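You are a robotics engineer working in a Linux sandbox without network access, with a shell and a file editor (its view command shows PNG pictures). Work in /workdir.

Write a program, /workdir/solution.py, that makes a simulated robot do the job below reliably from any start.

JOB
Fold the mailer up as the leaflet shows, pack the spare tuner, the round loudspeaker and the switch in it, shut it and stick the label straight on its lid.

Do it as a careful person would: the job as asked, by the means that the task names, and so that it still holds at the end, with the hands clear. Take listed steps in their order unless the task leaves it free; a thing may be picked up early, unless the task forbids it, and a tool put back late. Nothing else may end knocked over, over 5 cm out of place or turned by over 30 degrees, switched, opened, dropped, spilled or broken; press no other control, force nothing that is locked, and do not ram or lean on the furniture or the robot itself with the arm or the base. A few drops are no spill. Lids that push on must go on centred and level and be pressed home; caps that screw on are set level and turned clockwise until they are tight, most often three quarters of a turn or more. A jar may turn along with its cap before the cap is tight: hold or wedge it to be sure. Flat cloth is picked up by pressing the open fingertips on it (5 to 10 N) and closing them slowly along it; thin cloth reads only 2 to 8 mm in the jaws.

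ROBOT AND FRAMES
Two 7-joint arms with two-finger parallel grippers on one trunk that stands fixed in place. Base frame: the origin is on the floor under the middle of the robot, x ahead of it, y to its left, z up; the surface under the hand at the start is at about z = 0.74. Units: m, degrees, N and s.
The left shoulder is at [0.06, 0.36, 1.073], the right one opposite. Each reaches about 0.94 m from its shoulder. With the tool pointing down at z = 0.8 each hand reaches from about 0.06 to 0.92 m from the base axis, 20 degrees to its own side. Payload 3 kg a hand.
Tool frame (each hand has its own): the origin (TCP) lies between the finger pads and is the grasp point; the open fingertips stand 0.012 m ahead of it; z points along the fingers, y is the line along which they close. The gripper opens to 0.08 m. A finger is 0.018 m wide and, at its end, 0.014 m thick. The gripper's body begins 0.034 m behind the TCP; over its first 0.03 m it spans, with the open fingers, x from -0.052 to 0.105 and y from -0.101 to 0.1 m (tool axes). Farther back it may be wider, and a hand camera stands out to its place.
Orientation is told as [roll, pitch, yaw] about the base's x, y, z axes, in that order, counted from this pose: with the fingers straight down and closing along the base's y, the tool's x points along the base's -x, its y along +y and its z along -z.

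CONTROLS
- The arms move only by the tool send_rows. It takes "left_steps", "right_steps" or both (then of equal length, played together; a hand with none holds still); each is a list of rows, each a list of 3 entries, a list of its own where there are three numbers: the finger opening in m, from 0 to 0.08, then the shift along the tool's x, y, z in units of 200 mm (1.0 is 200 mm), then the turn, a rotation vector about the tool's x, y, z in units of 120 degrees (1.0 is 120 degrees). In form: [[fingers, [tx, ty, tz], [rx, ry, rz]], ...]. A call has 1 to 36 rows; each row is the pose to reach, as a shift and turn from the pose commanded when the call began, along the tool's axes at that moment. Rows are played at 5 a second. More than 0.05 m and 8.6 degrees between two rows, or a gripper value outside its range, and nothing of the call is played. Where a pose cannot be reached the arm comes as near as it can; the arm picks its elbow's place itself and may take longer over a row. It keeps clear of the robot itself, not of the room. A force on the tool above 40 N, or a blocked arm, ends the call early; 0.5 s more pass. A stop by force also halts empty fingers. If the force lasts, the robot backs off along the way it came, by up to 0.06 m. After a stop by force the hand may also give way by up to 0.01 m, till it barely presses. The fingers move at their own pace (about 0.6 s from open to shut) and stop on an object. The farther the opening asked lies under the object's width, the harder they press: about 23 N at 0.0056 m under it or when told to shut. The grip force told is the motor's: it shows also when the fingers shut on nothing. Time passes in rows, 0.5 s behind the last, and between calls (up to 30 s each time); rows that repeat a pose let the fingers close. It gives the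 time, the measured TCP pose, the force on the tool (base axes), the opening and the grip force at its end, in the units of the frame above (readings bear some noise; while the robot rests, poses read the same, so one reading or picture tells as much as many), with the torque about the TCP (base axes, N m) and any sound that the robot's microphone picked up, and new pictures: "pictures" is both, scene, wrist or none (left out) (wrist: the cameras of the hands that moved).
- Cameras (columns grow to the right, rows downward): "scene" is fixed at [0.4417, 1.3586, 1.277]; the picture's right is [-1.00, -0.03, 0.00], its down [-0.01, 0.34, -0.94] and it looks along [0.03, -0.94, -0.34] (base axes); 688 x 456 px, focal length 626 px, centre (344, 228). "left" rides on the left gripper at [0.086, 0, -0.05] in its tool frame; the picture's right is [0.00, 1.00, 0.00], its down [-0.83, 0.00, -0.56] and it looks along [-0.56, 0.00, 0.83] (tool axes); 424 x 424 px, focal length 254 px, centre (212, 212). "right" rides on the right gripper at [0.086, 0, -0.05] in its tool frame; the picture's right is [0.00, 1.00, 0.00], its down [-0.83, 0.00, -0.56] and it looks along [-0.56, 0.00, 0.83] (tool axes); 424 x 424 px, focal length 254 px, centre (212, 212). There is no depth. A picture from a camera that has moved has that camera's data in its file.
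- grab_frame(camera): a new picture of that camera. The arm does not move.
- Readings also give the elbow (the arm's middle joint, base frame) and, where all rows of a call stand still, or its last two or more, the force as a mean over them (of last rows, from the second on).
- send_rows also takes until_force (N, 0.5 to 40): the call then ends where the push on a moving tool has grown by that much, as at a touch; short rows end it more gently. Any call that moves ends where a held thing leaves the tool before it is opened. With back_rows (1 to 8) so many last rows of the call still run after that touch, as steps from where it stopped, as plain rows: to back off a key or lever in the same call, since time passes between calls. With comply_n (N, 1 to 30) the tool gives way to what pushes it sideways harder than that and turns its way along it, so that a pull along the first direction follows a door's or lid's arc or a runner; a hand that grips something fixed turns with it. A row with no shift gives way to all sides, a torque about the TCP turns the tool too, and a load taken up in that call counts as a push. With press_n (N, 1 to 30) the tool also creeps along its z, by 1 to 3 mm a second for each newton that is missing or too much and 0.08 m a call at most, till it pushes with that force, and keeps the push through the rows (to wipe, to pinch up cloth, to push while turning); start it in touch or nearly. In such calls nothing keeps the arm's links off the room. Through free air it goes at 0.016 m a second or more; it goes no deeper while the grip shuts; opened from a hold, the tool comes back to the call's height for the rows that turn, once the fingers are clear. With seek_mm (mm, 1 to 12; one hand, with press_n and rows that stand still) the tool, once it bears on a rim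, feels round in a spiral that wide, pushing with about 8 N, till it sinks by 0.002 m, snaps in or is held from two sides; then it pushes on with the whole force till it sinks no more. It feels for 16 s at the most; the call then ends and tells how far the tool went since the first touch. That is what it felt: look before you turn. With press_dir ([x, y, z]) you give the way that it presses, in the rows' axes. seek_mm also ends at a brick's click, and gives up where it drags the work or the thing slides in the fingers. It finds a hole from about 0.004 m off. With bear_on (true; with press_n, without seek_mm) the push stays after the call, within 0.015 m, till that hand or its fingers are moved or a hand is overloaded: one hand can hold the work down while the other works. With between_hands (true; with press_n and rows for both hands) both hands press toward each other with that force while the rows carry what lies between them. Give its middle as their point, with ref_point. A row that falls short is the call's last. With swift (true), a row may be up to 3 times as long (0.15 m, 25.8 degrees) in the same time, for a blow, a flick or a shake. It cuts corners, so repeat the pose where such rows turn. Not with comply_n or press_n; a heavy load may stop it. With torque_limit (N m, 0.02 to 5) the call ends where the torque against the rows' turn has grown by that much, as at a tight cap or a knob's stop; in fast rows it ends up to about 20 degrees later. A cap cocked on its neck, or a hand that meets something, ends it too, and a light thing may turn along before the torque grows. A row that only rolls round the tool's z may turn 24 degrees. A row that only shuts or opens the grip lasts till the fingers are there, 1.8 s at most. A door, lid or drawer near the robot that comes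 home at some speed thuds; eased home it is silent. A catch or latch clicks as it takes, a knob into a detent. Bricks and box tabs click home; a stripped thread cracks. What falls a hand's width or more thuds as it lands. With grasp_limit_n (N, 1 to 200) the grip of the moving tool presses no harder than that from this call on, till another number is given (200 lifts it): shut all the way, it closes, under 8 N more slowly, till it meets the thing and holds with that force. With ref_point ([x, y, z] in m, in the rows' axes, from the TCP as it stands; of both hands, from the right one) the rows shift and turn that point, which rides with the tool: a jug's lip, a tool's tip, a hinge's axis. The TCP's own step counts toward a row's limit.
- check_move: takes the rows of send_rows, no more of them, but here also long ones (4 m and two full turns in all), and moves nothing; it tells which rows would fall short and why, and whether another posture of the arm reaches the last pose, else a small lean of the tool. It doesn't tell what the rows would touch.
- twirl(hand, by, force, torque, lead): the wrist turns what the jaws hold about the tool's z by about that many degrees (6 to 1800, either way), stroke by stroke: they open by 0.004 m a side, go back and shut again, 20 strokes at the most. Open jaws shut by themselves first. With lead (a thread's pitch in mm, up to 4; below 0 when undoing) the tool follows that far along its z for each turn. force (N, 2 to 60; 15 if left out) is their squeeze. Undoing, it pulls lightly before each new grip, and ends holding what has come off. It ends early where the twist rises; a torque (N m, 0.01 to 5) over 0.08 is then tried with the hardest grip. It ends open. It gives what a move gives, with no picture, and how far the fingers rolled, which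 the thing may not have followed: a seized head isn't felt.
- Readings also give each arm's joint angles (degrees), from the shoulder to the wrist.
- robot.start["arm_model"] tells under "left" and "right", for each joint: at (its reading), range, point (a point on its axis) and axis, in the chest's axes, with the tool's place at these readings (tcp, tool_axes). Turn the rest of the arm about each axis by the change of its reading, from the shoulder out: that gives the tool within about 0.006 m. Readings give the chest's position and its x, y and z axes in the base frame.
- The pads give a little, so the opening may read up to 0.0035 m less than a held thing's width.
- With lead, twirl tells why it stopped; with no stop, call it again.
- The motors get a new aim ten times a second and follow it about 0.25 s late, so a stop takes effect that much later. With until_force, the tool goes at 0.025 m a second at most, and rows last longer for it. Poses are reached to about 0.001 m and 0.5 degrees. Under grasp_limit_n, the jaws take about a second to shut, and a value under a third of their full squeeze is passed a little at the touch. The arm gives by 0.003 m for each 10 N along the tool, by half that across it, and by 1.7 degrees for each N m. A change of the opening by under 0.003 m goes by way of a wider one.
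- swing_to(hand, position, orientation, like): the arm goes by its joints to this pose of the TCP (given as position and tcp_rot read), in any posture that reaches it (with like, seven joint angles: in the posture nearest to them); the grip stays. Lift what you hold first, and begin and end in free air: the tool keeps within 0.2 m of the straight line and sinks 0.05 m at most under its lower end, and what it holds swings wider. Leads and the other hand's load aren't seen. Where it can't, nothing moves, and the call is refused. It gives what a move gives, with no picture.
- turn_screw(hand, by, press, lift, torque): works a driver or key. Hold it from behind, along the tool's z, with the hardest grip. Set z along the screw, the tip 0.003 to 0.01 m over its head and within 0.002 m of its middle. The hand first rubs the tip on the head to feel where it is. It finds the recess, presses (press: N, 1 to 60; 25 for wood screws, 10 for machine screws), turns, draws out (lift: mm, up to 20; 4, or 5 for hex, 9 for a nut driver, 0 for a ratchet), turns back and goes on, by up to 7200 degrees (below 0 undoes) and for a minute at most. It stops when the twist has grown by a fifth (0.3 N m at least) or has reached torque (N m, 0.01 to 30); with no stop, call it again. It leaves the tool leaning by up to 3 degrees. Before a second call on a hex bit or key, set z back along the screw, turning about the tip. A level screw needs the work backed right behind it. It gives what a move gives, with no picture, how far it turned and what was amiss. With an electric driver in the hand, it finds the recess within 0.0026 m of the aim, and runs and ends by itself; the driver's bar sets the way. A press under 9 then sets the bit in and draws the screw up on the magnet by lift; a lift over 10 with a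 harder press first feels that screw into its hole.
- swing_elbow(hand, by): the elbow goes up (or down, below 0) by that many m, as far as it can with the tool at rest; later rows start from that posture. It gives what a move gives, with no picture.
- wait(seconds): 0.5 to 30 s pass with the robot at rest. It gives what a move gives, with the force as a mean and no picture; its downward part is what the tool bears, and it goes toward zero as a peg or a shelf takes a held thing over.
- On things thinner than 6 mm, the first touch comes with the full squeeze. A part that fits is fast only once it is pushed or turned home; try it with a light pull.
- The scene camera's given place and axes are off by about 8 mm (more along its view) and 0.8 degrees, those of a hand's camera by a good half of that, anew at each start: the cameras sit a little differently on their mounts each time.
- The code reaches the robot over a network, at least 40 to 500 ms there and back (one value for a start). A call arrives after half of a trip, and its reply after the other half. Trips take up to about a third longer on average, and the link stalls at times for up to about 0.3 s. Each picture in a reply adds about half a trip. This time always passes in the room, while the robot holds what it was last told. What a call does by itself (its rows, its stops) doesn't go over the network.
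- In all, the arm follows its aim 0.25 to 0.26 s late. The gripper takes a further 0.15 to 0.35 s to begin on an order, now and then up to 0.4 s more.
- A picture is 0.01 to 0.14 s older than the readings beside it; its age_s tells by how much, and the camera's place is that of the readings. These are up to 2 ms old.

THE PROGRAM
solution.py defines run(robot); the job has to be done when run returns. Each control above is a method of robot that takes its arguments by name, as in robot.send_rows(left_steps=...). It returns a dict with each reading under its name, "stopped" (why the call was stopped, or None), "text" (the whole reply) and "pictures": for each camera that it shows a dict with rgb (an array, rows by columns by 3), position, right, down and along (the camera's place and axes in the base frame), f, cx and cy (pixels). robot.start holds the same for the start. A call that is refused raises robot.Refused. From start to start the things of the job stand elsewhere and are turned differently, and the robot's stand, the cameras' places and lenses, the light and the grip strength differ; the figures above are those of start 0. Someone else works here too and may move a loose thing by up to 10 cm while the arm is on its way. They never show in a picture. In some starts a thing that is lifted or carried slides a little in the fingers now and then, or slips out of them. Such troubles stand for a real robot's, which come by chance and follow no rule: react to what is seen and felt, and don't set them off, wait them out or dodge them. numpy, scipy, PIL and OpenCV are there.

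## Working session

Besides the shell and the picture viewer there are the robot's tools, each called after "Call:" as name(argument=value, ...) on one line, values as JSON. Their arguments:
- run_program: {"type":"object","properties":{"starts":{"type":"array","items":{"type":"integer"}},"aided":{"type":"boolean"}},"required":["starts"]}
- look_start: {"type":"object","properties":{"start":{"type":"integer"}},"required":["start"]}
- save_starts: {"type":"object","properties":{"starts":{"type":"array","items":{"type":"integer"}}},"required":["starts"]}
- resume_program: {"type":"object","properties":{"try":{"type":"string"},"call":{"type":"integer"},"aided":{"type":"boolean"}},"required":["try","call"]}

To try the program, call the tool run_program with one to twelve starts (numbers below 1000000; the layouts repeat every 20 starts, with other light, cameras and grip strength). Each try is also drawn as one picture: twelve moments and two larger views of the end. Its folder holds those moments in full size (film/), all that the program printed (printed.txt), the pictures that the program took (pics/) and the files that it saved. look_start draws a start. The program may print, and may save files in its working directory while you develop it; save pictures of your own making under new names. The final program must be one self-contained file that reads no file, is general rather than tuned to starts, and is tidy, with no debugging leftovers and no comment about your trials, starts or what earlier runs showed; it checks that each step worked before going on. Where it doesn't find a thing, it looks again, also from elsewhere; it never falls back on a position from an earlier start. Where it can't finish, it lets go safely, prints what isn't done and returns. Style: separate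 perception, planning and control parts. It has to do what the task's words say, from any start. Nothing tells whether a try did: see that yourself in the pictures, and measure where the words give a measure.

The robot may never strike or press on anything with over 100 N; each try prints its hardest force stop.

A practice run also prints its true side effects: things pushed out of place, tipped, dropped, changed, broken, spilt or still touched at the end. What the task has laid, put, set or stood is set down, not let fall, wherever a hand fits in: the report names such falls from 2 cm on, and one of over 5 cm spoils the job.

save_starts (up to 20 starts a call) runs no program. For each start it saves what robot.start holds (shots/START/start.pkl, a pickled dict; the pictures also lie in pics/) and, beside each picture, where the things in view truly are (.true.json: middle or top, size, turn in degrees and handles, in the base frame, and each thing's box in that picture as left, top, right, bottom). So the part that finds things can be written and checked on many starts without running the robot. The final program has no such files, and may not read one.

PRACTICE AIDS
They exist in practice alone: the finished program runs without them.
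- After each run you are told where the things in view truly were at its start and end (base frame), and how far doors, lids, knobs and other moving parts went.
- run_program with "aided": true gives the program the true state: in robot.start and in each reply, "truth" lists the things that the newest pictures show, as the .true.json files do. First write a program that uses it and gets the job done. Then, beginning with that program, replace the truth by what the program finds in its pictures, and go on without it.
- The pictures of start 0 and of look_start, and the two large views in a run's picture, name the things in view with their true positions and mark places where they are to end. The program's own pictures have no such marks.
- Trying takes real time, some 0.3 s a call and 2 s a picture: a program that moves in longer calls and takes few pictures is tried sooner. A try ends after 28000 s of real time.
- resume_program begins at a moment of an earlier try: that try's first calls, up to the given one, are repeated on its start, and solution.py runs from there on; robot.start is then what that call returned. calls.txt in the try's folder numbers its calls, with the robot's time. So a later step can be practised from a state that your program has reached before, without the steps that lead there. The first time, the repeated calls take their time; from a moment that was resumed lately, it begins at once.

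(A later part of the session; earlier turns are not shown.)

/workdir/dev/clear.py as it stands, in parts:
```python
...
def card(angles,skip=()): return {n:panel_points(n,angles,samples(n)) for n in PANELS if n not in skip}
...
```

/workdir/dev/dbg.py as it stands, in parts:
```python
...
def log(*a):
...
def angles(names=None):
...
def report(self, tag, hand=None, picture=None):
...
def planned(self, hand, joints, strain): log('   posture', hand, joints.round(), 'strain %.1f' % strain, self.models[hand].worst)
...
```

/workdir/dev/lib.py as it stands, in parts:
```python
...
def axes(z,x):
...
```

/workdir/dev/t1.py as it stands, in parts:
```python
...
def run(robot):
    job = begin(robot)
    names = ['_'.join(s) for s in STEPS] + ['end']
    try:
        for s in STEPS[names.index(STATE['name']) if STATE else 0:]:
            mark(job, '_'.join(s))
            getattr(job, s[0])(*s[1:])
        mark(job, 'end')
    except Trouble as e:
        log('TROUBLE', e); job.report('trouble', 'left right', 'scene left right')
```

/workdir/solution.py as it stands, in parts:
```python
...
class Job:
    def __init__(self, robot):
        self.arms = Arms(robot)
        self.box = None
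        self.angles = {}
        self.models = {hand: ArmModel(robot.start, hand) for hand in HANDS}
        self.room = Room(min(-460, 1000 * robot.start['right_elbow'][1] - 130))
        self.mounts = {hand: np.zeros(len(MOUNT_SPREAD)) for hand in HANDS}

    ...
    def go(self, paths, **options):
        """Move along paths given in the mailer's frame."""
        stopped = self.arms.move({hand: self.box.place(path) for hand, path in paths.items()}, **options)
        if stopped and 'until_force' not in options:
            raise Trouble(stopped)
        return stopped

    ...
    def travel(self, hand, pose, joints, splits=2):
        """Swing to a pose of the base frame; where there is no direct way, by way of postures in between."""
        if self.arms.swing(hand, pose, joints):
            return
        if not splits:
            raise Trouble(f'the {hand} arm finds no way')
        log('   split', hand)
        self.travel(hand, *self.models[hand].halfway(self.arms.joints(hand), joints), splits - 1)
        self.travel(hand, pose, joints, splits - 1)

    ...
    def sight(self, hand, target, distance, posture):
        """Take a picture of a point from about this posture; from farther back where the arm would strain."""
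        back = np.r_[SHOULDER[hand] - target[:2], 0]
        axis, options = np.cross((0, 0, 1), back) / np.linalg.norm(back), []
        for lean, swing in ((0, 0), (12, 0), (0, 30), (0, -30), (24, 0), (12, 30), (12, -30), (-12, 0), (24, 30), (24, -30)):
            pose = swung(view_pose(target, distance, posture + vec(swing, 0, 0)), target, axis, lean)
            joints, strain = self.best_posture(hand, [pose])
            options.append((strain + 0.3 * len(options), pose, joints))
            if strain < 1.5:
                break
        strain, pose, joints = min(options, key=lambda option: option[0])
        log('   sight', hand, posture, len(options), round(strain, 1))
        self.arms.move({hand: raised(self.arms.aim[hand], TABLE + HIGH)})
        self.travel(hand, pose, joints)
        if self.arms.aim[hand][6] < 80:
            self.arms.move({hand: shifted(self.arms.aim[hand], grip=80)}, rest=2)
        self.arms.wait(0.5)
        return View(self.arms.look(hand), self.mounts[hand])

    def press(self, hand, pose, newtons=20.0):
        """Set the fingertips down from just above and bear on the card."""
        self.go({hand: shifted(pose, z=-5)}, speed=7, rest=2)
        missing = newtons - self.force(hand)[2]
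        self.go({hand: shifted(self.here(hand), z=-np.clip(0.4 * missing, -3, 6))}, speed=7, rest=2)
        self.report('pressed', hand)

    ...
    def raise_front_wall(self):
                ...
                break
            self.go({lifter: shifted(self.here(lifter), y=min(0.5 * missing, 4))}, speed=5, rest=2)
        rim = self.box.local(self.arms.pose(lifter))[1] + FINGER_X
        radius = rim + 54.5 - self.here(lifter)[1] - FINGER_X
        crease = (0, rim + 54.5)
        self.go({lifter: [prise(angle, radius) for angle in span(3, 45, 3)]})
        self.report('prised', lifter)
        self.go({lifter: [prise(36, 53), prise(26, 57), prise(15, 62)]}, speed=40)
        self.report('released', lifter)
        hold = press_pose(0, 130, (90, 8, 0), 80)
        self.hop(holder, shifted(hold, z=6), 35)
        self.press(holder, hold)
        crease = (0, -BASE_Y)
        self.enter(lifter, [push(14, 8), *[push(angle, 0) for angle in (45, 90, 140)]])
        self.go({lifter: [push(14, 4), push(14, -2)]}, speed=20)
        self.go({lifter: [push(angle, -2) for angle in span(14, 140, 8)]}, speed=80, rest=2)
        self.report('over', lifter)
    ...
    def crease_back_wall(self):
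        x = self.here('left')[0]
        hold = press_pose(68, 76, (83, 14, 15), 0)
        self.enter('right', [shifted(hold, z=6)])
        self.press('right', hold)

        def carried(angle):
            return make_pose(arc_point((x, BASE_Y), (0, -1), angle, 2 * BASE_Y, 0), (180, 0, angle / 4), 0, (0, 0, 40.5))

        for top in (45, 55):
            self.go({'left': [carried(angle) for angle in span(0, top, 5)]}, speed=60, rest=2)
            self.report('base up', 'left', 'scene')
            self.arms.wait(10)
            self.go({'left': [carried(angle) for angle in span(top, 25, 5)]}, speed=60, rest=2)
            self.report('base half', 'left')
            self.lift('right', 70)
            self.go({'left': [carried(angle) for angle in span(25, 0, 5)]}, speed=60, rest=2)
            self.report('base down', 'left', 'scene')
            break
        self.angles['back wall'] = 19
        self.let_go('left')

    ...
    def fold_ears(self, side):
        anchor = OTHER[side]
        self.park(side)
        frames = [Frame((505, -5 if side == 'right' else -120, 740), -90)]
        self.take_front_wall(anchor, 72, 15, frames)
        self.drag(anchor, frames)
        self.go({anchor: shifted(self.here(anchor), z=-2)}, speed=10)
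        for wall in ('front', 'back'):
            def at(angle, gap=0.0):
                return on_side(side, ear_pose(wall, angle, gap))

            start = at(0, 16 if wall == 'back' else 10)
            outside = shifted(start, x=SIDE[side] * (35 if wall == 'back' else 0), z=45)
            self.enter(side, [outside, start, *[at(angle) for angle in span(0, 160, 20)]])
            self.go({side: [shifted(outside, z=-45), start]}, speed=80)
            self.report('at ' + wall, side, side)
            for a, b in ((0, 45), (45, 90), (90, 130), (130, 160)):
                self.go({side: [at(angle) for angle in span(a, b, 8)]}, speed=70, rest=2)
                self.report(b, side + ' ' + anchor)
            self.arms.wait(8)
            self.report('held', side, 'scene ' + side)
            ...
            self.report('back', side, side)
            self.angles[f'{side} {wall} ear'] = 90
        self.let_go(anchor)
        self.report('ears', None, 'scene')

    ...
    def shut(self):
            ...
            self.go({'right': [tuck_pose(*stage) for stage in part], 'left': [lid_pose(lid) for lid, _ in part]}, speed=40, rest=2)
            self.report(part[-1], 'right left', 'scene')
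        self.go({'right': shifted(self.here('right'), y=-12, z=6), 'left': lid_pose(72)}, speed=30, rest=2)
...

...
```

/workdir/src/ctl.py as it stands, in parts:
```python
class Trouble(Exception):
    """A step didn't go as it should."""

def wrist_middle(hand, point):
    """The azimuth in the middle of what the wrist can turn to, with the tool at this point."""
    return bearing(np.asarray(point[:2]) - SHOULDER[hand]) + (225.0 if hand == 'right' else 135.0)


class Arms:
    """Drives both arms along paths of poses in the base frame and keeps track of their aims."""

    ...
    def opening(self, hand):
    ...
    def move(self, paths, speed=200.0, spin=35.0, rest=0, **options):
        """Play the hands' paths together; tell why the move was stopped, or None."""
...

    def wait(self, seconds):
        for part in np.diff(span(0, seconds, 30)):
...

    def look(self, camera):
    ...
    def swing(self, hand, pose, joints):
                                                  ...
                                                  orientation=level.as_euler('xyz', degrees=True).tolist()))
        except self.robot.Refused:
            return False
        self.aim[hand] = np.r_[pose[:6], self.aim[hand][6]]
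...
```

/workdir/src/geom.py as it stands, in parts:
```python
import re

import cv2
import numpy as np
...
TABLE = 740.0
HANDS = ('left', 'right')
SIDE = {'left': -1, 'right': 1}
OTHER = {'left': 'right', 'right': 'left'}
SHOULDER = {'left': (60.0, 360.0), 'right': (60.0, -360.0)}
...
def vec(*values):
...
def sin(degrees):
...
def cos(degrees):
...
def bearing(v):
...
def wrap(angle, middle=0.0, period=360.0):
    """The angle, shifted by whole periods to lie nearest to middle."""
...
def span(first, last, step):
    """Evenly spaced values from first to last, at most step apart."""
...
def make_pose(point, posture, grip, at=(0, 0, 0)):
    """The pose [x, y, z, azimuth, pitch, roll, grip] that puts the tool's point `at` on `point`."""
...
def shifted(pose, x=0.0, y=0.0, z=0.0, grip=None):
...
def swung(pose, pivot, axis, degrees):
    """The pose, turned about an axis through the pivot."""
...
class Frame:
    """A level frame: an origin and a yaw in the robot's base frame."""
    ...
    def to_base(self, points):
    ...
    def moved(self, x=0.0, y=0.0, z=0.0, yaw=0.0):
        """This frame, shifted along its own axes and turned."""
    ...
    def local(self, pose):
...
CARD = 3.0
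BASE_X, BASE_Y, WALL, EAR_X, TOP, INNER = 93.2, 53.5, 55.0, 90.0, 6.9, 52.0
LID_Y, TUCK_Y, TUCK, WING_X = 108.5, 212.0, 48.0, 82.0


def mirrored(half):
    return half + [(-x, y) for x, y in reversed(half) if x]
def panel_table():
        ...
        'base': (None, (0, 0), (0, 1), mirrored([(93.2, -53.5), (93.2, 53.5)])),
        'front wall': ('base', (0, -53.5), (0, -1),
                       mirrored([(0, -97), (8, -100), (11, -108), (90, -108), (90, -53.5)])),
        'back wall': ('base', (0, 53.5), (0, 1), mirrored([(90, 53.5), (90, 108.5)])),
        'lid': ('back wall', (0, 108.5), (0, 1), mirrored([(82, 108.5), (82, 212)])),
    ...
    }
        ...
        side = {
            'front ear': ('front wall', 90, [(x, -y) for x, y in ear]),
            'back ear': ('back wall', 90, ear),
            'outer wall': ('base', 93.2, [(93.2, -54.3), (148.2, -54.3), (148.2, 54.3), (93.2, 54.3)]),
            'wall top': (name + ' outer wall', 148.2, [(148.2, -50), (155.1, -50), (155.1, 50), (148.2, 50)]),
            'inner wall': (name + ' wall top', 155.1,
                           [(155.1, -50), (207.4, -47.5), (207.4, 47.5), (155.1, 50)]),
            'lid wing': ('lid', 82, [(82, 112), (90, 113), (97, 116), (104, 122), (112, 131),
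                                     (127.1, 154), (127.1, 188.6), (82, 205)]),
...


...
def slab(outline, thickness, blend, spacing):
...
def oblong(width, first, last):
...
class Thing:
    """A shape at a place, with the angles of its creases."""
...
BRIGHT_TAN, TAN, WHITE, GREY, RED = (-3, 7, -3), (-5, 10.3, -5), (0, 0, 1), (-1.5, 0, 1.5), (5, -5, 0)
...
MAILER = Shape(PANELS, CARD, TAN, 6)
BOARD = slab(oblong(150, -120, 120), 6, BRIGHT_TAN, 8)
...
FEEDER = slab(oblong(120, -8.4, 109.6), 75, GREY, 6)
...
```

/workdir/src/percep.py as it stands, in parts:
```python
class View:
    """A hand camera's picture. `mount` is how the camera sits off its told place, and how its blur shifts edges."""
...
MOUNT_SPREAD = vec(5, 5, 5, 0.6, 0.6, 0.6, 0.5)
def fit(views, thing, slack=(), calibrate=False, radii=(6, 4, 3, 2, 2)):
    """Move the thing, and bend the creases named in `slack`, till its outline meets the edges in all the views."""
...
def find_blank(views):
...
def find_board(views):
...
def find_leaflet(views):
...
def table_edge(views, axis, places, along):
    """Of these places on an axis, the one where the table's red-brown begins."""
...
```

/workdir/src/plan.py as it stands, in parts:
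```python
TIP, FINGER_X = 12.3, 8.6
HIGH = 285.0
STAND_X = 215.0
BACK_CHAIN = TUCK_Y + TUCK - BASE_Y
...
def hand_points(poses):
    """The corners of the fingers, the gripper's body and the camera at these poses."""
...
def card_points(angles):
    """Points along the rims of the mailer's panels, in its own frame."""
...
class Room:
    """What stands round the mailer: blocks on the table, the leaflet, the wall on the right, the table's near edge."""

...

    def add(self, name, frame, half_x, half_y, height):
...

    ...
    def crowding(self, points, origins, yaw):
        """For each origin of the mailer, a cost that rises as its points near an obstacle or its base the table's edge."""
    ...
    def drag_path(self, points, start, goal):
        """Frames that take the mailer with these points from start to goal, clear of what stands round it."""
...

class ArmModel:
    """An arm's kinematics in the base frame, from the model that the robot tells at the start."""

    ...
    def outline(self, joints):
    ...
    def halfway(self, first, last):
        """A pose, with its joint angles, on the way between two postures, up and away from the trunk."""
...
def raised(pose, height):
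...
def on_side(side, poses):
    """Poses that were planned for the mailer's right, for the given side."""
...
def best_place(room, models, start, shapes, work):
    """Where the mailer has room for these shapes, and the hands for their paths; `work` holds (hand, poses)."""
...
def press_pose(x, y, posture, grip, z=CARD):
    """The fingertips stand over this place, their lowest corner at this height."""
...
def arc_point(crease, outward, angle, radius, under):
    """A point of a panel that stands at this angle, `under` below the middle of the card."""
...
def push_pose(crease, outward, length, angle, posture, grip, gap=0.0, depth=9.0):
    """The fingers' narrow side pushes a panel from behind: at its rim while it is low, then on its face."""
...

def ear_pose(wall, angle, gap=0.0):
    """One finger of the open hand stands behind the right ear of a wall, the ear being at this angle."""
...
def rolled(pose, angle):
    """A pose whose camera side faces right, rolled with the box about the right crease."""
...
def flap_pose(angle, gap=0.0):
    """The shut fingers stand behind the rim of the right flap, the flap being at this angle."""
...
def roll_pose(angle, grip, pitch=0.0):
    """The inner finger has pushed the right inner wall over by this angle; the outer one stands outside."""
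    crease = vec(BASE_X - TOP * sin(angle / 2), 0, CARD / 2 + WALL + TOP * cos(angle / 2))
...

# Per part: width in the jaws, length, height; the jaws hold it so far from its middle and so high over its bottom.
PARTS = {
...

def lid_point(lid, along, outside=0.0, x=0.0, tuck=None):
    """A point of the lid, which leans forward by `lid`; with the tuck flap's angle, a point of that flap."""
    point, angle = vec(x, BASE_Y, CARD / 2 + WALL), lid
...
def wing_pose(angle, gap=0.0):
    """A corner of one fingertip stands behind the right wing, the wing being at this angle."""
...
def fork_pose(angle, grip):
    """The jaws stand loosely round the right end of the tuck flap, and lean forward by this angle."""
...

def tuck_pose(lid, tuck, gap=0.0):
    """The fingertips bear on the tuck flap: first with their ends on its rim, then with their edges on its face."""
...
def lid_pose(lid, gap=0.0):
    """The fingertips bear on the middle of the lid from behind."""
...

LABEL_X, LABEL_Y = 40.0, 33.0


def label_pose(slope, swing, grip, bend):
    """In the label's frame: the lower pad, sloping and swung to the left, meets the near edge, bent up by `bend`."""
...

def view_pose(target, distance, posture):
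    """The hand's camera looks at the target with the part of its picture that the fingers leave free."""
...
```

```bash
cd /workdir && cat > src/steps.py <<'E'


class Worker:
    """Moves the hands in the mailer's frame, drags the mailer about and takes pictures."""

    def __init__(self, robot):
        self.arms = Arms(robot)
        self.models = {hand: ArmModel(robot.start, hand) for hand in HANDS}
        self.mounts = {hand: np.zeros(len(MOUNT_SPREAD)) for hand in HANDS}
        self.room = Room(min(-460, 1000 * robot.start['right_elbow'][1] - 130))
        self.box, self.angles = Frame((450, 0, TABLE), -90), {}

    def here(self, hand):
        return self.box.local(self.arms.aim[hand])

    def force(self, hand):
        return self.box.axes.T @ self.arms.force(hand)

    def go(self, paths, **options):
        """Move along paths given in the mailer's frame."""
        stopped = self.arms.move({hand: self.box.place(path) for hand, path in paths.items()}, **options)
        if stopped:
            raise Trouble(stopped)

    def shift(self, hand, x=0.0, y=0.0, z=0.0, grip=None, **options):
        self.go({hand: shifted(self.here(hand), x, y, z, grip)}, **options)

    def rise(self, hand):
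        if self.here(hand)[2] < HIGH - 1:
            self.go({hand: raised(self.here(hand), HIGH)})

    def best_posture(self, hand, poses):
        other = OTHER[hand]
        return self.models[hand].best_posture(poses, self.models[other].outline(self.arms.joints(other)), self.room)

    def travel(self, hand, pose, joints, splits=2):
        """Swing to a pose of the base frame; where there is no direct way, by way of postures in between."""
        if self.arms.swing(hand, pose, joints):
            return
        if not splits:
            raise Trouble(f'the {hand} arm finds no way')
        self.travel(hand, *self.models[hand].halfway(self.arms.joints(hand), joints), splits - 1)
        self.travel(hand, pose, joints, splits - 1)

    def hover(self, hand, path):
        """Go high above the path's first pose, in a posture that can follow all of the path."""
        self.rise(hand)
        poses = self.box.place([raised(path[0], HIGH), *path])
        joints, strain = self.best_posture(hand, poses)
        self.planned(hand, joints, strain)
        self.travel(hand, poses[0], joints)

    def enter(self, hand, path):
        self.hover(hand, path)
        self.go({hand: [shifted(path[0], z=25), path[0]]})

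    def park(self, hand):
        """Draw the hand straight up, then away from the mailer, to its own side."""
        self.rise(hand)
        away = self.arms.aim[hand][:2] - self.box.origin[:2]
        if np.linalg.norm(away) > 335 and SIDE[hand] * away[1] < -150:
            return
        options = []
        for angle in (105, 90, 120, 135, 75, 60):
            point = self.box.origin + (350 * cos(angle), -SIDE[hand] * 350 * sin(angle), HIGH + 30)
            pose = np.r_[point, wrist_middle(hand, point) + 45 * -SIDE[hand], 0, 0, 80]
            joints, strain = self.best_posture(hand, [pose])
            options.append((strain, pose, joints))
            if strain < 1:
                break
        self.travel(hand, *min(options, key=lambda option: option[0])[1:])

    def sight(self, hand, target, distance, posture):
        """Take a picture of a point from about this posture; from farther back where the arm would strain."""
        back = np.r_[SHOULDER[hand] - target[:2], 0]
        axis, options = np.cross((0, 0, 1), back) / np.linalg.norm(back), []
        for lean, swing in ((0, 0), (12, 0), (0, 30), (0, -30), (24, 0), (12, 30), (12, -30), (-12, 0), (24, 30), (24, -30)):
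            pose = swung(view_pose(target, distance, posture + vec(swing, 0, 0)), target, axis, lean)
            joints, strain = self.best_posture(hand, [pose])
            options.append((strain + 0.3 * len(options), pose, joints))
            if strain < 1.5:
                break
        self.rise(hand)
        self.travel(hand, *min(options, key=lambda option: option[0])[1:])
        return self.picture(hand)

    def picture(self, hand):
        if self.arms.aim[hand][6] < 80:
            self.shift(hand, grip=80, rest=2)
        self.arms.wait(0.5)
        return View(self.arms.look(hand), self.mounts[hand])

    def press(self, hand, pose, newtons=20.0):
        """Set the fingertips down from just above and bear on the card."""
        self.go({hand: shifted(pose, z=-newtons / 4)}, speed=7, rest=2)
        missing = newtons - self.force(hand)[2]
        self.shift(hand, z=-np.clip(0.4 * missing, -3, 6), speed=7, rest=2)
        self.report('pressed', hand)

    def take_wall(self, hand, hold, shapes, work, thickness=CARD):
        """Grip a wall, and drag the mailer to where there is room for these shapes and these paths of the hands."""
        goal = best_place(self.room, self.models, self.box, shapes, work)
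        load = np.r_[card_points(self.angles), hand_points([hold])]
        frames = self.room.drag_path(load, self.box, goal)
        self.park(OTHER[hand])
        self.grip_wall(hand, hold, thickness, [self.box.local(frame.place(hold)) for frame in frames])
        self.go({hand: [self.box.local(frame.place(self.here(hand))) for frame in frames]}, speed=80, spin=20)
        self.box = goal
        self.check_grip(hand, thickness, 'the wall')
        self.report('dragged', hand)

    def grip_wall(self, hand, hold, thickness=CARD, then=()):
        self.enter(hand, [shifted(hold, z=35), hold, *then])
        self.go({hand: hold}, speed=80)
        self.shift(hand, grip=0, rest=3)
        self.report('gripped', hand)
        self.check_grip(hand, thickness, 'the wall')

    def check_grip(self, hand, width, what):
        if not width - 2 < self.arms.opening(hand) < width + 3:
            raise Trouble(f'the {hand} hand does not hold {what}')

    def let_go(self, hand):
        self.shift(hand, grip=40, rest=2)
        self.shift(hand, y=-8, z=60)

    def retreat(self):
        """Let go of whatever the hands hold or bear on, and draw them up."""
        for hand in HANDS:
            aim = self.arms.aim[hand]
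            if aim[2] < TABLE + HIGH - 1:
                self.arms.move({hand: shifted(aim, z=2, grip=max(aim[6], 56))}, rest=2, grasp_limit_n=200)
                self.arms.move({hand: raised(self.arms.aim[hand], TABLE + HIGH)}, speed=80)


class Job(Worker):
    """The steps of the job, each with the look that checks it."""

    def __init__(self, robot):
        super().__init__(robot)
        self.board = self.label = None

    def survey(self):
        """Find what is on the table, and set both cameras right by the flat blank."""
        wide = [self.sight('left', vec(500, 300, TABLE), 520, (180, -10, 0)),
                self.sight('right', vec(470, -400, TABLE), 500, (180, -10, 20))]
        self.room.wall_y = table_edge(wide, 1, span(-900, -380, 4), span(380, 700, 10))
        self.box, close = find_blank(wide).frame, []
        for hand in HANDS:
            self.park(OTHER[hand])
            for distance, posture in ((420, (180, -18, 0)), (400, (180 + 90 * SIDE[hand], -8, 0)), (420, (0, -22, 0))):
                close.append(self.sight(hand, self.box.to_base((0, 40, 0)), distance, posture))
        self.box = fit(close, find_blank(close[::3]), calibrate=True, radii=(9, 6, 4, 3, 2, 2)).frame
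        self.furnish(find_board(wide).frame, find_label(wide).frame, find_leaflet(wide).frame,
                     table_edge(wide + close, 0, span(190, 420, 4), span(-400, 500, 10)))

    def furnish(self, board, label, leaflet, edge):
        self.board, self.label, self.room.leaflet, self.room.edge_x = board, label, leaflet, max(edge, STAND_X)
        self.room.add('board', board, 75, 120, BOARD.thickness)
        self.room.add('parts', board, 38, 105, 28)
        self.room.add('feeder', label.moved(y=50.6), 60, 59, FEEDER.thickness)
        self.room.add('label', label, LABEL_X, LABEL_Y, FEEDER.thickness)

    def locate(self, hand, doubtful=()):
        """Measure where the mailer stands and how its creases are bent, the doubtful ones with an open mind."""
        self.park(OTHER[hand])
        views = [self.sight(hand, self.box.to_base((0, 30, 20)), 400, posture)
                 for posture in ((180, 5, 0), (180 + 90 * SIDE[hand], 5, 0))]
        mailer = find_mailer(views, Thing(MAILER, self.box, self.angles), doubtful)
        self.box, self.angles = mailer.frame, mailer.angles
        self.located(views, mailer)

    def raise_front_wall(self):
        lifter = 'right' if self.box.axes[1, 1] > 0 else 'left'
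        holder = OTHER[lifter]
        options = [(self.room.crowding(hand_points([prise_pose(0, 59, *grip)]), self.box.origin[None], self.box.yaw)[0]
                    + 0.3 * k, grip) for k, grip in enumerate(((0, -90), (40, -90), (-40, -90), (40, 90), (-40, 90)))]
        x, azimuth = min(options)[1]
        aside = -x / 4 if azimuth > 0 else 0
        log('   lifter', lifter, x, azimuth, np.array([o[0] for o in options]))

        def prise(angle, radius, lag=0.0):
            return shifted(prise_pose(angle, radius, x, azimuth), y=lag)

        def push(angle, gap):
            return push_pose((x, -BASE_Y), vec(0, -1), 54.5, angle, (azimuth, 0, 0), 50, gap)

        self.park(lifter)
        hold = press_pose(aside, 130, (90, 8, 0), 80)
        if self.angles.get('front wall', 0) < 12:
            near = press_pose(aside, 26, (90, 15, 0), 80)
            self.enter(holder, [shifted(near, z=6), hold])
            self.enter(lifter, [shifted(prise(0, 59), z=6), push(45, 0)])
            self.press(holder, near, 26)
            self.go({lifter: shifted(prise(0, 59), z=-0.3)}, speed=6)
            self.go({lifter: shifted(prise(0, 50), z=-0.2)}, speed=5, rest=2)
            for _ in range(4):
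                self.report('edge', lifter)
                missing = 17 + self.force(lifter)[1]
                if missing < 1.5:
                    break
                self.shift(lifter, y=min(0.5 * missing, 4), speed=5, rest=2)
            rim = self.box.local(self.arms.pose(lifter))[1] + FINGER_X
            radius, lag = rim + 54.5 - self.here(lifter)[1] - FINGER_X, rim + 54.5 + BASE_Y
            self.go({lifter: [prise(angle, radius, lag) for angle in span(3, 45, 3)]})
            self.report('prised', lifter)
            self.go({lifter: [prise(36, 53, lag), prise(26, 57, lag), prise(15, 62, lag)]}, speed=40)
            self.report('released', lifter)
            self.go({holder: [raised(self.here(holder), 35), raised(hold, 35), shifted(hold, z=6)]})
        else:
            self.enter(holder, [shifted(hold, z=6)])
        self.press(holder, hold)
        self.enter(lifter, [push(14, 8), *[push(angle, 0) for angle in (45, 90, 140)]])
        self.go({lifter: [push(14, 4), push(14, -2)]}, speed=20)
        self.go({lifter: [push(angle, -2) for angle in span(14, 140, 8)]}, speed=80, rest=2)
        self.report('over', lifter)
        self.arms.wait(30)
        self.go({lifter: [push(angle, 1) for angle in span(140, 70, 8)]}, speed=80)
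        self.go({lifter: shifted(self.here(lifter), z=70), holder: shifted(self.here(holder), z=110)})
        self.angles['front wall'] = 82

    def raise_back_wall(self):
        """Lift the base to start the crease, then sweep wall, lid and tuck flap over by their far rim."""
        def carried(angle):
            return make_pose(arc_point((-72, BASE_Y), (0, -1), angle, 2 * BASE_Y, 0), (180, 0, angle / 4), 0, (0, 0, 40.5))

        def push(angle, gap=0.0):
            return push_pose((10, BASE_Y), vec(0, 1), BACK_CHAIN, angle, (-90, -25, 0), 50, gap, 12)

        hinge_hold, flap_hold = press_pose(68, 76, (83, 14, 15), 0), press_pose(-192, 0, (180, 5, 0), 50)
        tilt, sweep = [carried(angle) for angle in span(0, 45, 5)], [push(angle) for angle in span(12, 146, 5)]
        self.take_wall('left', front_hold('left', 72, 0), [self.angles],
                       [('left', tilt[::3]), ('right', [hinge_hold]), ('left', [flap_hold]), ('right', [push(12, 25), *sweep[::3]])])
        if self.angles.get('back wall', 0) < 12:
            self.enter('right', [shifted(hinge_hold, z=6)])
            self.press('right', hinge_hold)
            self.go({'left': tilt}, speed=60, rest=2)
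            self.report('base up', 'left')
            self.arms.wait(10)
            self.go({'left': tilt[:4:-1]}, speed=60, rest=2)
            self.shift('right', z=70)
            self.go({'left': tilt[4::-1]}, speed=60, rest=2)
            self.report('base down', 'left', 'scene')
            self.angles['back wall'] = 19
        self.let_go('left')
        self.enter('left', [shifted(flap_hold, z=6)])
        self.enter('right', [push(12, 25), *sweep[::3]])
        self.press('left', flap_hold)
        self.go({'right': sweep[:5]}, speed=30, rest=2)
        self.report('30', 'right')
        self.go({'right': sweep[5:]}, speed=100, rest=2)
        self.report('146', 'right')
        self.arms.wait(30)
        self.go({'right': sweep[:11:-1]}, speed=100, rest=2)
        self.shift('right', y=15, z=20)
        self.angles['back wall'] = 74

    def fold_ears(self, side):
        anchor = OTHER[side]
        hold, paths = front_hold(anchor, 72, 15), {}
        for wall, gap, aside in (('front', 10, 0), ('back', 16, 35)):
            start = ear_pose(wall, 0, gap)
            paths[wall] = on_side(side, [shifted(start, x=aside, z=45), shifted(start, x=aside), start,
                                         *[ear_pose(wall, angle) for angle in span(0, 160, 8)]])
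        self.take_wall(anchor, hold, [self.angles], [(anchor, [hold]), *[(side, path[1::3]) for path in paths.values()]])
        self.shift(anchor, z=-2, speed=10)
        for wall, path in paths.items():
            self.enter(side, path)
            self.go({side: path[1:]}, speed=70, rest=2)
            self.report(wall + ' 160', side + ' ' + anchor)
            self.arms.wait(8)
            back = [ear_pose(wall, angle, 2) for angle in span(160, 75, 10)]
            self.go({side: on_side(side, [*back, ear_pose(wall, 75, 25)])}, speed=70)
            self.angles[f'{side} {wall} ear'] = 95
        self.let_go(anchor)

    def close_side(self, side):
        """Tilt the box to start the crease, raise the outer wall, roll the inner one over the ears and lock it."""
        anchor = OTHER[side]
        hold, anchor_hold = front_hold(side, 62, -14), front_hold(anchor, 72 if side == 'right' else 66, 24)
        tilt = on_side(side, [shifted(rolled(front_hold('right', 62, -14), angle), z=1, grip=0) for angle in span(0, 52, 6)])
        rise = on_side(side, [flap_pose(18, 12), *[flap_pose(angle) for angle in span(18, 90, 8)]])
        reach = [*rise[::2], on_side(side, roll_pose(120, 50))]
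        self.take_wall(side, hold, [self.angles], [(side, tilt[::3]), (anchor, [anchor_hold]), (side, reach)])
        if self.angles.get(side + ' outer wall', 0) < 16:
            self.go({side: tilt}, speed=60, spin=20, rest=2)
            self.report('tilted', side)
            self.arms.wait(10)
            self.go({side: [*tilt[::-1], shifted(hold, grip=0)]}, speed=60, spin=20, rest=2)
            self.angles[side + ' outer wall'] = 24
        self.let_go(side)
        self.park(side)
        self.grip_wall(anchor, anchor_hold)
        self.shift(anchor, z=-3, speed=10)
        self.enter(side, reach)
        self.go({side: rise[1:]}, speed=60, rest=2)
        self.report('90', side + ' ' + anchor, 'scene')
        self.roll(side, [(10, 12), (25, 30), (40, 45), (55, 60), (70, 70), (85, 70)])
        self.arms.wait(6)
        self.roll(side, [(95, 70), (105, 66), (112, 50), (125, 44), (132, 40)])
        if side == 'right':
            self.arms.wait(4)
            self.roll(side, [(125, 44), (113, 49)])
        self.let_go(anchor)
        if side == 'right':
            push = [back_wall_pose(angle) for angle in span(68, 90, 5)]
            self.enter(anchor, [back_wall_pose(68, 25), *push])
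            self.go({anchor: push}, speed=40, rest=2)
        else:
            self.park(anchor)
        self.lock(side)
        if side == 'right':
            self.shift(anchor, y=40, z=20)
        self.angles.update({side + ' outer wall': 90, side + ' wall top': 90, side + ' inner wall': 90, 'back wall': 86,
                            'front wall': 88, side + ' front ear': 90, side + ' back ear': 90})

    def roll(self, side, stages, pitch=0.0):
        self.go({side: on_side(side, [roll_pose(*stage, pitch) for stage in stages])}, speed=40, rest=2)
        self.report(stages[-1], side + ' ' + OTHER[side])

    def lock(self, side):
        """Pinch the rolled wall flat, and slide down on it till its tabs click into the floor."""
        def pinch(z, **options):
            self.go({side: on_side(side, make_pose((BASE_X - 3.5, -2, z), (-90, 4, 12), 0))}, speed=12, rest=4, **options)
            self.report(('pinch', z, self.arms.clicks), side)

        self.roll(side, [(135, 40), (143, 34)], 4)
        for grips in ((31, 28), (24, 20), (16, 12)):
            path = [make_pose((BASE_X + 2, -2, 41), (-90, 4, 12), grip, (0, -grip / 2, -7)) for grip in grips]
            self.go({side: on_side(side, path)}, speed=8, spin=15, rest=3)
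            self.report(grips, side)
        pinch(32, grasp_limit_n=16)
        pinch(29, grasp_limit_n=5)
        for z in (24, 21, 18):
            pinch(z)
        self.shift(side, grip=24, rest=3, grasp_limit_n=200)
        self.shift(side, z=60)

    def seat_sides(self):
        for side in HANDS:
            pose = on_side(side, press_pose(BASE_X - 6, -14, (-90, 0, 0), 0, WALL + CARD + 1))
            self.park(OTHER[side])
            self.enter(side, [shifted(pose, z=6)])
            self.press(side, pose, 24)
            self.shift(side, z=40)

    def find_part(self, name, hand):
        """Look for a part on its board; failing that, between there and the mailer."""
        for share, distance, reach in ((0, 340, 130), (0.5, 480, 330)):
            middle = self.board.origin + share * (self.box.origin - self.board.origin)
            views = [self.sight(hand, middle, distance, posture) for posture in ((180, -10, 0), (90, -10, 0))]
            part = find_part(views, name, middle, reach, self.board)
            if part:
                return part
        raise Trouble(f'the {name} is not to be seen')

    def pack(self, name):
        hand = 'left'
        self.park(OTHER[hand])
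        part = self.find_part(name, hand)
        options = []
        for grip in range(len(PARTS[name]['grips'])):
            carry = carry_path(name, grip, part.frame, self.box)
            options.append((self.best_posture(hand, self.box.place([raised(carry[0], HIGH), *carry]))[1] + 0.1 * grip, grip))
        grip = min(options)[1]
        carry = carry_path(name, grip, part.frame, self.box)
        self.enter(hand, [shifted(carry[0], z=90, grip=80), *carry])
        part = confirm([self.picture(hand)], part)
        if not part:
            raise Trouble(f'the {name} has moved')
        self.part_seen(name, part)
        carry, width = carry_path(name, grip, part.frame, self.box), PARTS[name]['width']
        self.go({hand: shifted(carry[0], z=30)})
        self.go({hand: carry[0]}, speed=60, rest=1)
        self.shift(hand, grip=0, rest=3)
        self.report('held', hand)
        self.check_grip(hand, width, 'the ' + name)
        carry = shifted(carry, grip=0)
        self.go({hand: carry[1:-1]})
        self.check_grip(hand, width, 'the ' + name)
        self.go({hand: shifted(carry[-1], z=6)}, speed=80)
        self.go({hand: carry[-1]}, speed=10, rest=2)
        self.report('down', hand)
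        self.check_grip(hand, width, 'the ' + name)
        self.shift(hand, grip=width + 6, rest=3)
        self.shift(hand, z=90, speed=80)
        self.part_left(name)

    def fold_wing(self, side):
        anchor = OTHER[side]
        hold = side_hold(anchor)
        path = on_side(side, [shifted(wing_pose(0, 14), x=20), wing_pose(0, 14), *[wing_pose(angle) for angle in span(0, 160, 8)]])
        self.take_wall(anchor, hold, [self.angles], [(anchor, [hold]), (side, path[::3])], SIDE_WALL)
        self.shift(anchor, z=-2, speed=10)
        self.enter(side, path)
        self.go({side: path[1:]}, speed=70, rest=2)
        self.report('160', side + ' ' + anchor)
        self.arms.wait(8)
        self.go({side: on_side(side, [*[wing_pose(angle, 2) for angle in span(160, 80, 10)], wing_pose(80, 30)])}, speed=70)
        self.shift(side, x=30 * SIDE[side])
        self.leave_side_wall(anchor)
        self.angles[side + ' lid wing'] = 95

    def leave_side_wall(self, hand):
        self.shift(hand, grip=30, rest=2)
        self.shift(hand, y=-20, z=50)

    def crease_tuck(self):
        """Start the tuck flap's crease, at a place that has room for shutting and labelling too."""
        hold, path = side_hold('left'), [fork_pose(angle, 6) for angle in span(0, 80, 8)]
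        work = [('left', [hold]), ('right', path[::3]), ('left', [lid_pose(36, 8), lid_pose(90)]),
                ('right', [tuck_pose(*stage) for stage in (TUCK_ALONE + TUCK_GUIDED)[::2]])]
        self.take_wall('left', hold, [self.angles], work, SIDE_WALL)
        self.shift('left', z=-2, speed=10)
        self.enter('right', [shifted(path[0], z=55, grip=40), *path])
        self.go({'right': shifted(path[0], grip=40)}, speed=80)
        self.go({'right': path[0]}, rest=3)
        self.go({'right': path}, rest=4)
        self.report('80', 'left right')
        self.go({'right': path[:3:-1]})
        self.go({'right': fork_pose(36, 30)}, rest=2)
        self.shift('right', y=-35, z=48)
        self.leave_side_wall('left')
        self.angles['tuck flap'] = 31

    def shut(self):
        """One hand bends the tuck flap and steers it behind the front wall; the other brings the lid down."""
        self.park('left')
        self.enter('right', [tuck_pose(*TUCK_ALONE[0], 10), *[tuck_pose(*stage) for stage in TUCK_ALONE + TUCK_GUIDED]])
        self.go({'right': [tuck_pose(*stage) for stage in TUCK_ALONE]}, speed=50, rest=2)
        self.report('alone', 'right', 'scene')
        self.enter('left', [lid_pose(36, 8), lid_pose(60), lid_pose(90)])
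        for part in (TUCK_GUIDED[:3], TUCK_GUIDED[3:5], TUCK_GUIDED[5:]):
            self.go({'right': [tuck_pose(*stage) for stage in part], 'left': [lid_pose(lid) for lid, _ in part]}, speed=40, rest=2)
            self.report(part[-1], 'right left', 'scene')
        self.go({'right': shifted(self.here('right'), y=-12, z=6), 'left': lid_pose(72)}, speed=30, rest=2)
        self.go({'right': shifted(self.here('right'), y=-30, z=40), 'left': lid_pose(76)}, speed=60)
        for lid in (84, 90, 94):
            self.go({'left': lid_pose(lid)}, speed=20, rest=2)
            self.report(lid, 'left')
        self.arms.wait(10)
        self.shift('left', z=60, speed=30)
        self.angles.update({'back wall': 90, 'lid': 90, 'tuck flap': 90, 'left lid wing': 92, 'right lid wing': 92})

    def find_label(self, hand):
        for distance, posture in ((260, (180, -10, 0)), (420, (180, -10, 0)), (420, (270, -10, 0))):
            views = [self.sight(hand, self.label.origin, distance, posture)]
            label = confirm(views, find_label(views))
            if label:
                return label.frame
        raise Trouble('the label is not to be seen')

    def stick_label(self):
        lid = self.box.moved(15, 0, LID_TOP)
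        self.park('left')
        self.label = self.find_label('right')
        hand, slope, swing = self.reach_label(lid)
        self.peel_label(hand, slope, swing)
        self.lay_label(hand, self.box.local(lid.place(shifted(label_pose(slope, swing, 16, 20), y=-2, grip=0))), lid)
        self.dab_label(OTHER[hand], lid)

    def reach_label(self, lid):
        """Choose a hand and a slant that suit both the feeder and the lid, and go above the label."""
        for _, hand, slope, swing in label_grips(self.room, self.models, self.label, lid):
            path = [self.box.local(pose) for pose in self.label.place(label_approach(slope, swing))]
            self.park(OTHER[hand])
            self.hover(hand, path)
            if self.arms.can_follow(hand, self.box.place(path)):
                return hand, slope, swing
        raise Trouble('no hand reaches the label')

    def peel_label(self, hand, slope, swing):
        def go(poses, **options):
            self.go({hand: [self.box.local(pose) for pose in self.label.place(poses)]}, **options)

        path = label_approach(slope, swing)
        go(path[:2])
        go(path[2:], speed=20, rest=2)
        held = shifted(path[-1], y=1, z=-1)
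        go([shifted(held, grip=8)], rest=2)
        go([shifted(held, grip=0)], rest=4)
        self.label_report('gripped', hand)
        go([shifted(held, y=-2, z=10, grip=0)], speed=10, rest=2)
        self.label_report('pull', hand)
        for _ in range(60):
            if np.linalg.norm(self.arms.force(hand)) < 1.5:
                break
            self.arms.wait(2)
        self.label_report('waited', hand)
        go([shifted(held, y=-2, z=60, grip=0)], speed=15)
        self.label_report('up', hand)

    def lay_label(self, hand, pose, lid):
        """The other hand presses the label's far edge on, so that the pad comes off its glue."""
        presser, hold = OTHER[hand], self.box.local(lid.place(press_pose(0, 24, (90, 28, 0), 14, 1)))
        self.enter(hand, [shifted(pose, z=60), pose])
        self.go({hand: shifted(pose, z=9)}, speed=15, rest=2)
        self.label_report('laid', hand, lid)
        self.enter(presser, [shifted(hold, y=30, z=25), shifted(hold, z=6)])
        self.go({presser: shifted(hold, z=6)}, speed=40)
        self.press(presser, hold, 9)
        self.go({hand: shifted(pose, z=11, grip=6)}, rest=3)
        self.go({hand: [shifted(pose, y=-back, z=11 + 0.7 * back, grip=6) for back in (1, 2, 4, 8, 16, 25)]}, speed=6, rest=2)
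        self.label_report('off', hand, lid)
        self.shift(presser, z=30)
        self.shift(hand, y=-20, z=30)

    def dab_label(self, hand, lid):
        self.park(OTHER[hand])
        spots = [self.box.local(lid.place(press_pose(x, y + 3, (-90, 0, 0), 0, 0))) for y in (21, 0, -21) for x in (0, -26, 26)]
        self.enter(hand, [shifted(spot, z=12) for spot in spots])
        for spot in spots:
            self.go({hand: [raised(self.here(hand), spot[2] + 12), shifted(spot, z=12), shifted(spot, z=3)]}, speed=60)
            self.press(hand, spot, 11)
        self.shift(hand, z=40, speed=40)
        self.label_report('dabbed', hand, lid)

    def attempt(self, title, action, goal, looker):
        """Do a step and look at the result, till the creases named in the goal stand within their bounds."""
        for _ in range(3):
            trouble = None
            try:
                action()
            except Trouble as error:
                trouble = error
                log('TROUBLE', error)
                self.retreat()
            if goal is not None or trouble:
                self.locate(looker, goal or ())
            wrong = [name for name, (low, high) in (goal or {}).items() if not low < self.angles[name] < high]
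            if not wrong and (goal or not trouble):
                return
            print(f'{title}: {trouble or "not as it should be: " + ", ".join(wrong)}')
        raise Trouble('three attempts failed')

    def steps(self):
        """Per step: its title, its action, the bounds of the crease angles after it, and the hand that looks at them."""
        def side_goal(side):
            return {side + ' outer wall': (78, 102), side + ' wall top': (55, 125), side + ' inner wall': (55, 125)}

        return [
            ('survey the table', self.survey, None, None),
            ('raise the front wall', self.raise_front_wall, {'front wall': (68, 110)}, 'left'),
            ('raise the back wall', self.raise_back_wall, {'back wall': (60, 100)}, 'left'),
            ('fold the right ears', partial(self.fold_ears, 'right'), {}, 'right'),
            ('fold the left ears', partial(self.fold_ears, 'left'), {}, 'right'),
            ('close the right side', partial(self.close_side, 'right'), side_goal('right'), 'left'),
            ('close the left side', partial(self.close_side, 'left'), side_goal('left'), 'left'),
            ('press the sides home', self.seat_sides, {}, 'left'),
            *[('pack the ' + name, partial(self.pack, name), None, 'left') for name in PARTS],
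            ('fold the left wing', partial(self.fold_wing, 'left'), {'left lid wing': (70, 125)}, 'left'),
            ('fold the right wing', partial(self.fold_wing, 'right'), {'right lid wing': (70, 125)}, 'left'),
            ('crease the tuck flap', self.crease_tuck, {'tuck flap': (15, 90)}, 'right'),
            ('shut the lid', self.shut, {'lid': (85, 100)}, 'right'),
            ('stick the label on', self.stick_label, None, 'right'),
        ]
E
python - <<'E'
p=open('/workdir/src/plan.py').read()
a=p.index("# Per part: width"); b=p.index("def lid_point(")
p=p[:a]+'''def front_hold(hand, x, lean):
    """The open jaws stand astride the front wall, towards the hand's own side."""
    return on_side(hand, make_pose((x, -BASE_Y, 42), (0, lean, 0), 44))


def side_hold(hand):
    return on_side(hand, make_pose((BASE_X - 3.5, -28, 42), (-90, 22, 0), 34))


def back_wall_pose(angle, gap=0.0):
    """The shut fingers stand behind the tuck flap's rim, the back wall being at this angle."""
    rim = arc_point((-50, BASE_Y), (0, 1), angle, BACK_CHAIN, CARD / 2 + gap)
    return make_pose(rim, (180, 15, 0), 0, (0, -14, TIP - 14))


# Per part: its width in the jaws, how high over its bottom the fingertips stand, the hand's posture in the mailer,
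# and the grips: the camera's side as seen from the part, the jaws' place along the part, the part's place in the mailer.
PARTS = {
    'loudspeaker': dict(width=33, over=10, posture=(-90, 12, 0), grips=[(a, 0, (5, 8)) for a in (0, 45, -45, 90, -90)]),
    'tuner': dict(width=40, over=5, posture=(-90, 0, -14), grips=[(0, 15, (-46.5, -2)), (180, -15, (-46.5, -2))]),
    'switch': dict(width=23, over=6, posture=(-90, 0, 14), grips=[(180, -9, (52.5, -8)), (0, -9, (52.5, -14))]),
}


def carry_path(name, grip, part, box):
    """In the mailer's frame: from the jaws round the part, low over the table and over the wall, to the mailer's floor."""
    width, over, posture, grips = PARTS[name].values()
    facing, along, (x, y) = grips[grip]
    point = part.to_base((along, 0, over))
    azimuth = wrap(part.yaw + facing, wrist_middle('left', point))
    pick = box.local(make_pose(point, (azimuth, posture[1], 0), min(80, width + 34), (0, 0, TIP)))
    if posture[2]:
        inward = np.sign(x) * width / 2
        place = make_pose((x - inward, y - along * cos(facing), CARD + 0.5), posture, pick[6], (0, inward, TIP + over))
    else:
        place = raised(make_pose((x, y, CARD + over), posture, pick[6], (0, 0, TIP)), 28.5)
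    place[3] = wrap(place[3] + box.yaw, wrist_middle('left', box.origin)) - box.yaw
    beside = np.r_[-215, -40, 62, place[3:]]
    return np.array([pick, *dense_line(raised(pick, 62), beside), raised(beside, 108), raised(place, 108), place])


def dense_line(first, last):
    return np.linspace(first, last, 4)


'''+p[b:]
p=p.replace("def ear_pose(",'''def prise_pose(angle, radius, x, azimuth):
    """The edges of the fingertips bear on the front wall's rim, the wall being at this angle."""
    point = arc_point((x, -BASE_Y), (0, -1), angle, radius, CARD / 2)
    return make_pose(point, (azimuth, 0, 0), 50, (FINGER_X * sin(azimuth), 0, TIP))


def ear_pose(''')
p=p.replace("def tuck_pose(",'''# The angles of the lid and of the tuck flap on the way down: pushed by the flap alone, then with a hand on each.
TUCK_ALONE = [(0, 34), (1, 45), (3, 60), (5, 70), (8, 80), (14, 85), (20, 88), (28, 90), (36, 92)]
TUCK_GUIDED = [(36, 92), (44, 102), (50, 114), (56, 116), (62, 115), (68, 112)]


def tuck_pose(''')
p=p.replace("LABEL_X, LABEL_Y = 40.0, 33.0\n\n\n","")
p=p.replace("def view_pose(",'''def label_approach(slope, swing):
    """In the label's frame: the lower pad passes under the jutting edge and bends it up."""
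    under = label_pose(slope, swing, 16, 0)
    return np.array([shifted(under, y=-22, z=20), shifted(under, y=-22, z=-3), shifted(under, z=-3),
                     *[shifted(label_pose(slope, swing, 16, bend), y=2 - bend / 15) for bend in (0, 10, 18)]])


def label_grips(room, models, label, lid):
    """The ways to hold the label, the easiest first: their cost, the hand, its slope and its swing."""
    options = []
    for hand in HANDS:
        for slope, swing in ((34, 0), (44, 0), (54, 0), (37, 30), (37, -30), (46, 30), (46, -30), (46, 50), (46, -50)):
            path = label_approach(slope, swing)
            cost = slope / 20 + abs(swing) / 50
            for poses in (label.place(path[1::4]), lid.place(shifted(path[-1:], z=8))):
                cost += models[hand].best_posture([raised(poses[0], TABLE + HIGH), *poses], None, room)[1]
                cost += np.exp((TABLE + 3 - hand_points(poses)[:, 2].min()) / 3)
            options.append((cost, hand, slope, swing))
    log('   label grips', [(round(float(c), 1), *r) for c, *r in sorted(options)[:4]])
    return sorted(options)[:6]


def view_pose(''')
p=p.replace("class ArmModel:",'''def wrist_middle(hand, point):
    """The azimuth in the middle of what the wrist can turn to, with the tool at this point."""
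    return bearing(np.asarray(point[:2]) - SHOULDER[hand]) + (225.0 if hand == 'right' else 135.0)


class ArmModel:''')
open('/workdir/src/plan.py','w').write(p)
c=open('/workdir/src/ctl.py').read()
a=c.index("def wrist_middle"); b=c.index("class Arms")
c=c[:a]+c[b:]
c=c.replace("    def wait(self, seconds):",'''    def can_follow(self, hand, path):
        rows = self.rows({hand: np.array(path)}, 500, 80)[hand]
        reply = self.robot.check_move(**{hand + '_steps': self.steps(hand, rows[-36:])})
        log('   check', reply['text'][:200])
        return 'short' not in reply['text']

    def wait(self, seconds):''')
c=c.replace("        except self.robot.Refused:\n","        except self.robot.Refused as refusal:\n            log('   refused', hand, str(refusal)[:150])\n")
open('/workdir/src/ctl.py','w').write(c)
g=open('/workdir/src/geom.py').read()
g=g.replace("import re\n","import re\nfrom functools import partial\n")
g=g.replace("LID_Y, TUCK_Y, TUCK, WING_X = 108.5, 212.0, 48.0, 82.0\n","LID_Y, TUCK_Y, TUCK, WING_X = 108.5, 212.0, 48.0, 82.0\nSIDE_WALL, LID_TOP = 9.5, 55.5\nLABEL_X, LABEL_Y = 40.0, 33.0\n")
g+='''PART_SHAPES = {
    'loudspeaker': slab([(25 * cos(a), 25 * sin(a)) for a in range(0, 360, 15)], 4, GREY, 6),
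    'tuner': slab(oblong(61, -20, 20), 15, GREY, 3),
    'switch': slab([(-27, -11.5), (11, -11.5), (11, 11.5), (-27, 11.5)], 19, GREY, 3),
}
'''
open('/workdir/src/geom.py','w').write(g)
E
grep -h "check_move" -r runs/0*/calls.txt | head -2; grep -rh "check" runs/0*/log.txt | head -3 | cut -c1-400; ls runs/041_start16/pics
```

```text
11 21.9 s check_move
75 234.8 s check_move
281_scene.json
281_scene.png
288_scene.json
288_scene.png
297_scene.json
297_scene.png
304_left.json
304_left.png
307_left.json
307_left.png
310_left.json
310_left.png
313_left.json
313_left.png
319_left.json
319_left.png
322_left.json
322_left.png
325_left.json
325_left.png
328_left.json
328_left.png
333_left.json
333_left.png
337_left.json
337_left.png
340_left.json
340_left.png
343_left.json
343_left.png
```

```bash
cd /workdir && grep -l check_move runs/*/calls.txt; for d in $(grep -l check_move runs/*/calls.txt); do grep -h -i "row\|reach" $(dirname $d)/log.txt $(dirname $d)/printed.txt 2>/dev/null| head -3 | cut -c1-300; done; python dev/mont.py view/m.png 3 1.0 runs/041_start16/pics/{304,313,343}_left.png runs/060_start3/pics/004_left.png runs/061_start16/pics/004_left.png runs/060_start8/pics/004_left.png
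```

```text
runs/008_start18/calls.txt
runs/028_start16/calls.txt
  # 1 left hand out of reach, approached as far as the arm can: row 14 (row 14: the arm would meet the robot's body; short by 0.006 m and 4.0 degrees)
left hand out of reach, approached as far as the arm can: row 14 (row 14: the arm would meet the robot's body; short by 0.006 m and 4.0 degrees)
['stopped', 'text', 'clock', 'left_position', 'left_tcp_rot', 'left_ft_force', 'left_moment', 'left_gripper_width', 'left_gripper_force', 'left_joint angles', 'left_elbow', 'left hand out of reach, approached as far as the arm can', 'right_position', 'right_tcp_rot', 'right_ft_force', 'right_moment'
ear 15 right hand would fall short: row 6, 7, 8, 9, 10, 11, 12, 13, 14, 15 (row 6: the arm would meet the other arm; short by 0.005 m and 1.0 degrees; another posture of the arm reaches the last pose)
(0, 0, 40) 16 right hand would fall short: row 6, 7, 8, 9, 10, 11, 12, 13, 14, 15, 16 (row 6: the arm would meet the other arm; short by 0.004 m and 2.0 degrees; another posture of the arm reaches the last pose)
(0, 40, 0) 15 right hand would fall short: row 10, 11, 12, 13, 14, 15 (row 10: the arm would meet the other arm; short by 0.005 m and 1.0 degrees; another posture of the arm reaches the last pose)Traceback (most recent call last):
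  File "/workdir/dev/mont.py", line 14, in <module>
    mont(sys.argv[4:],sys.argv[1],int(sys.argv[2]),float(sys.argv[3]))
    ~~~~^^^^^^^^^^^^^^^^^^^^^^^^^^^^^^^^^^^^^^^^^^^^^^^^^^^^^^^^^^^^^^
  File "/workdir/dev/mont.py", line 4, in mont
    ims=[Image.open(f).convert('RGB') for f in files]
         ~~~~~~~~~~^^^
    fp = builtins.open(filename, "rb")
FileNotFoundError: [Errno 2] No such file or directory: 'runs/060_start8/pics/004_left.png'
```

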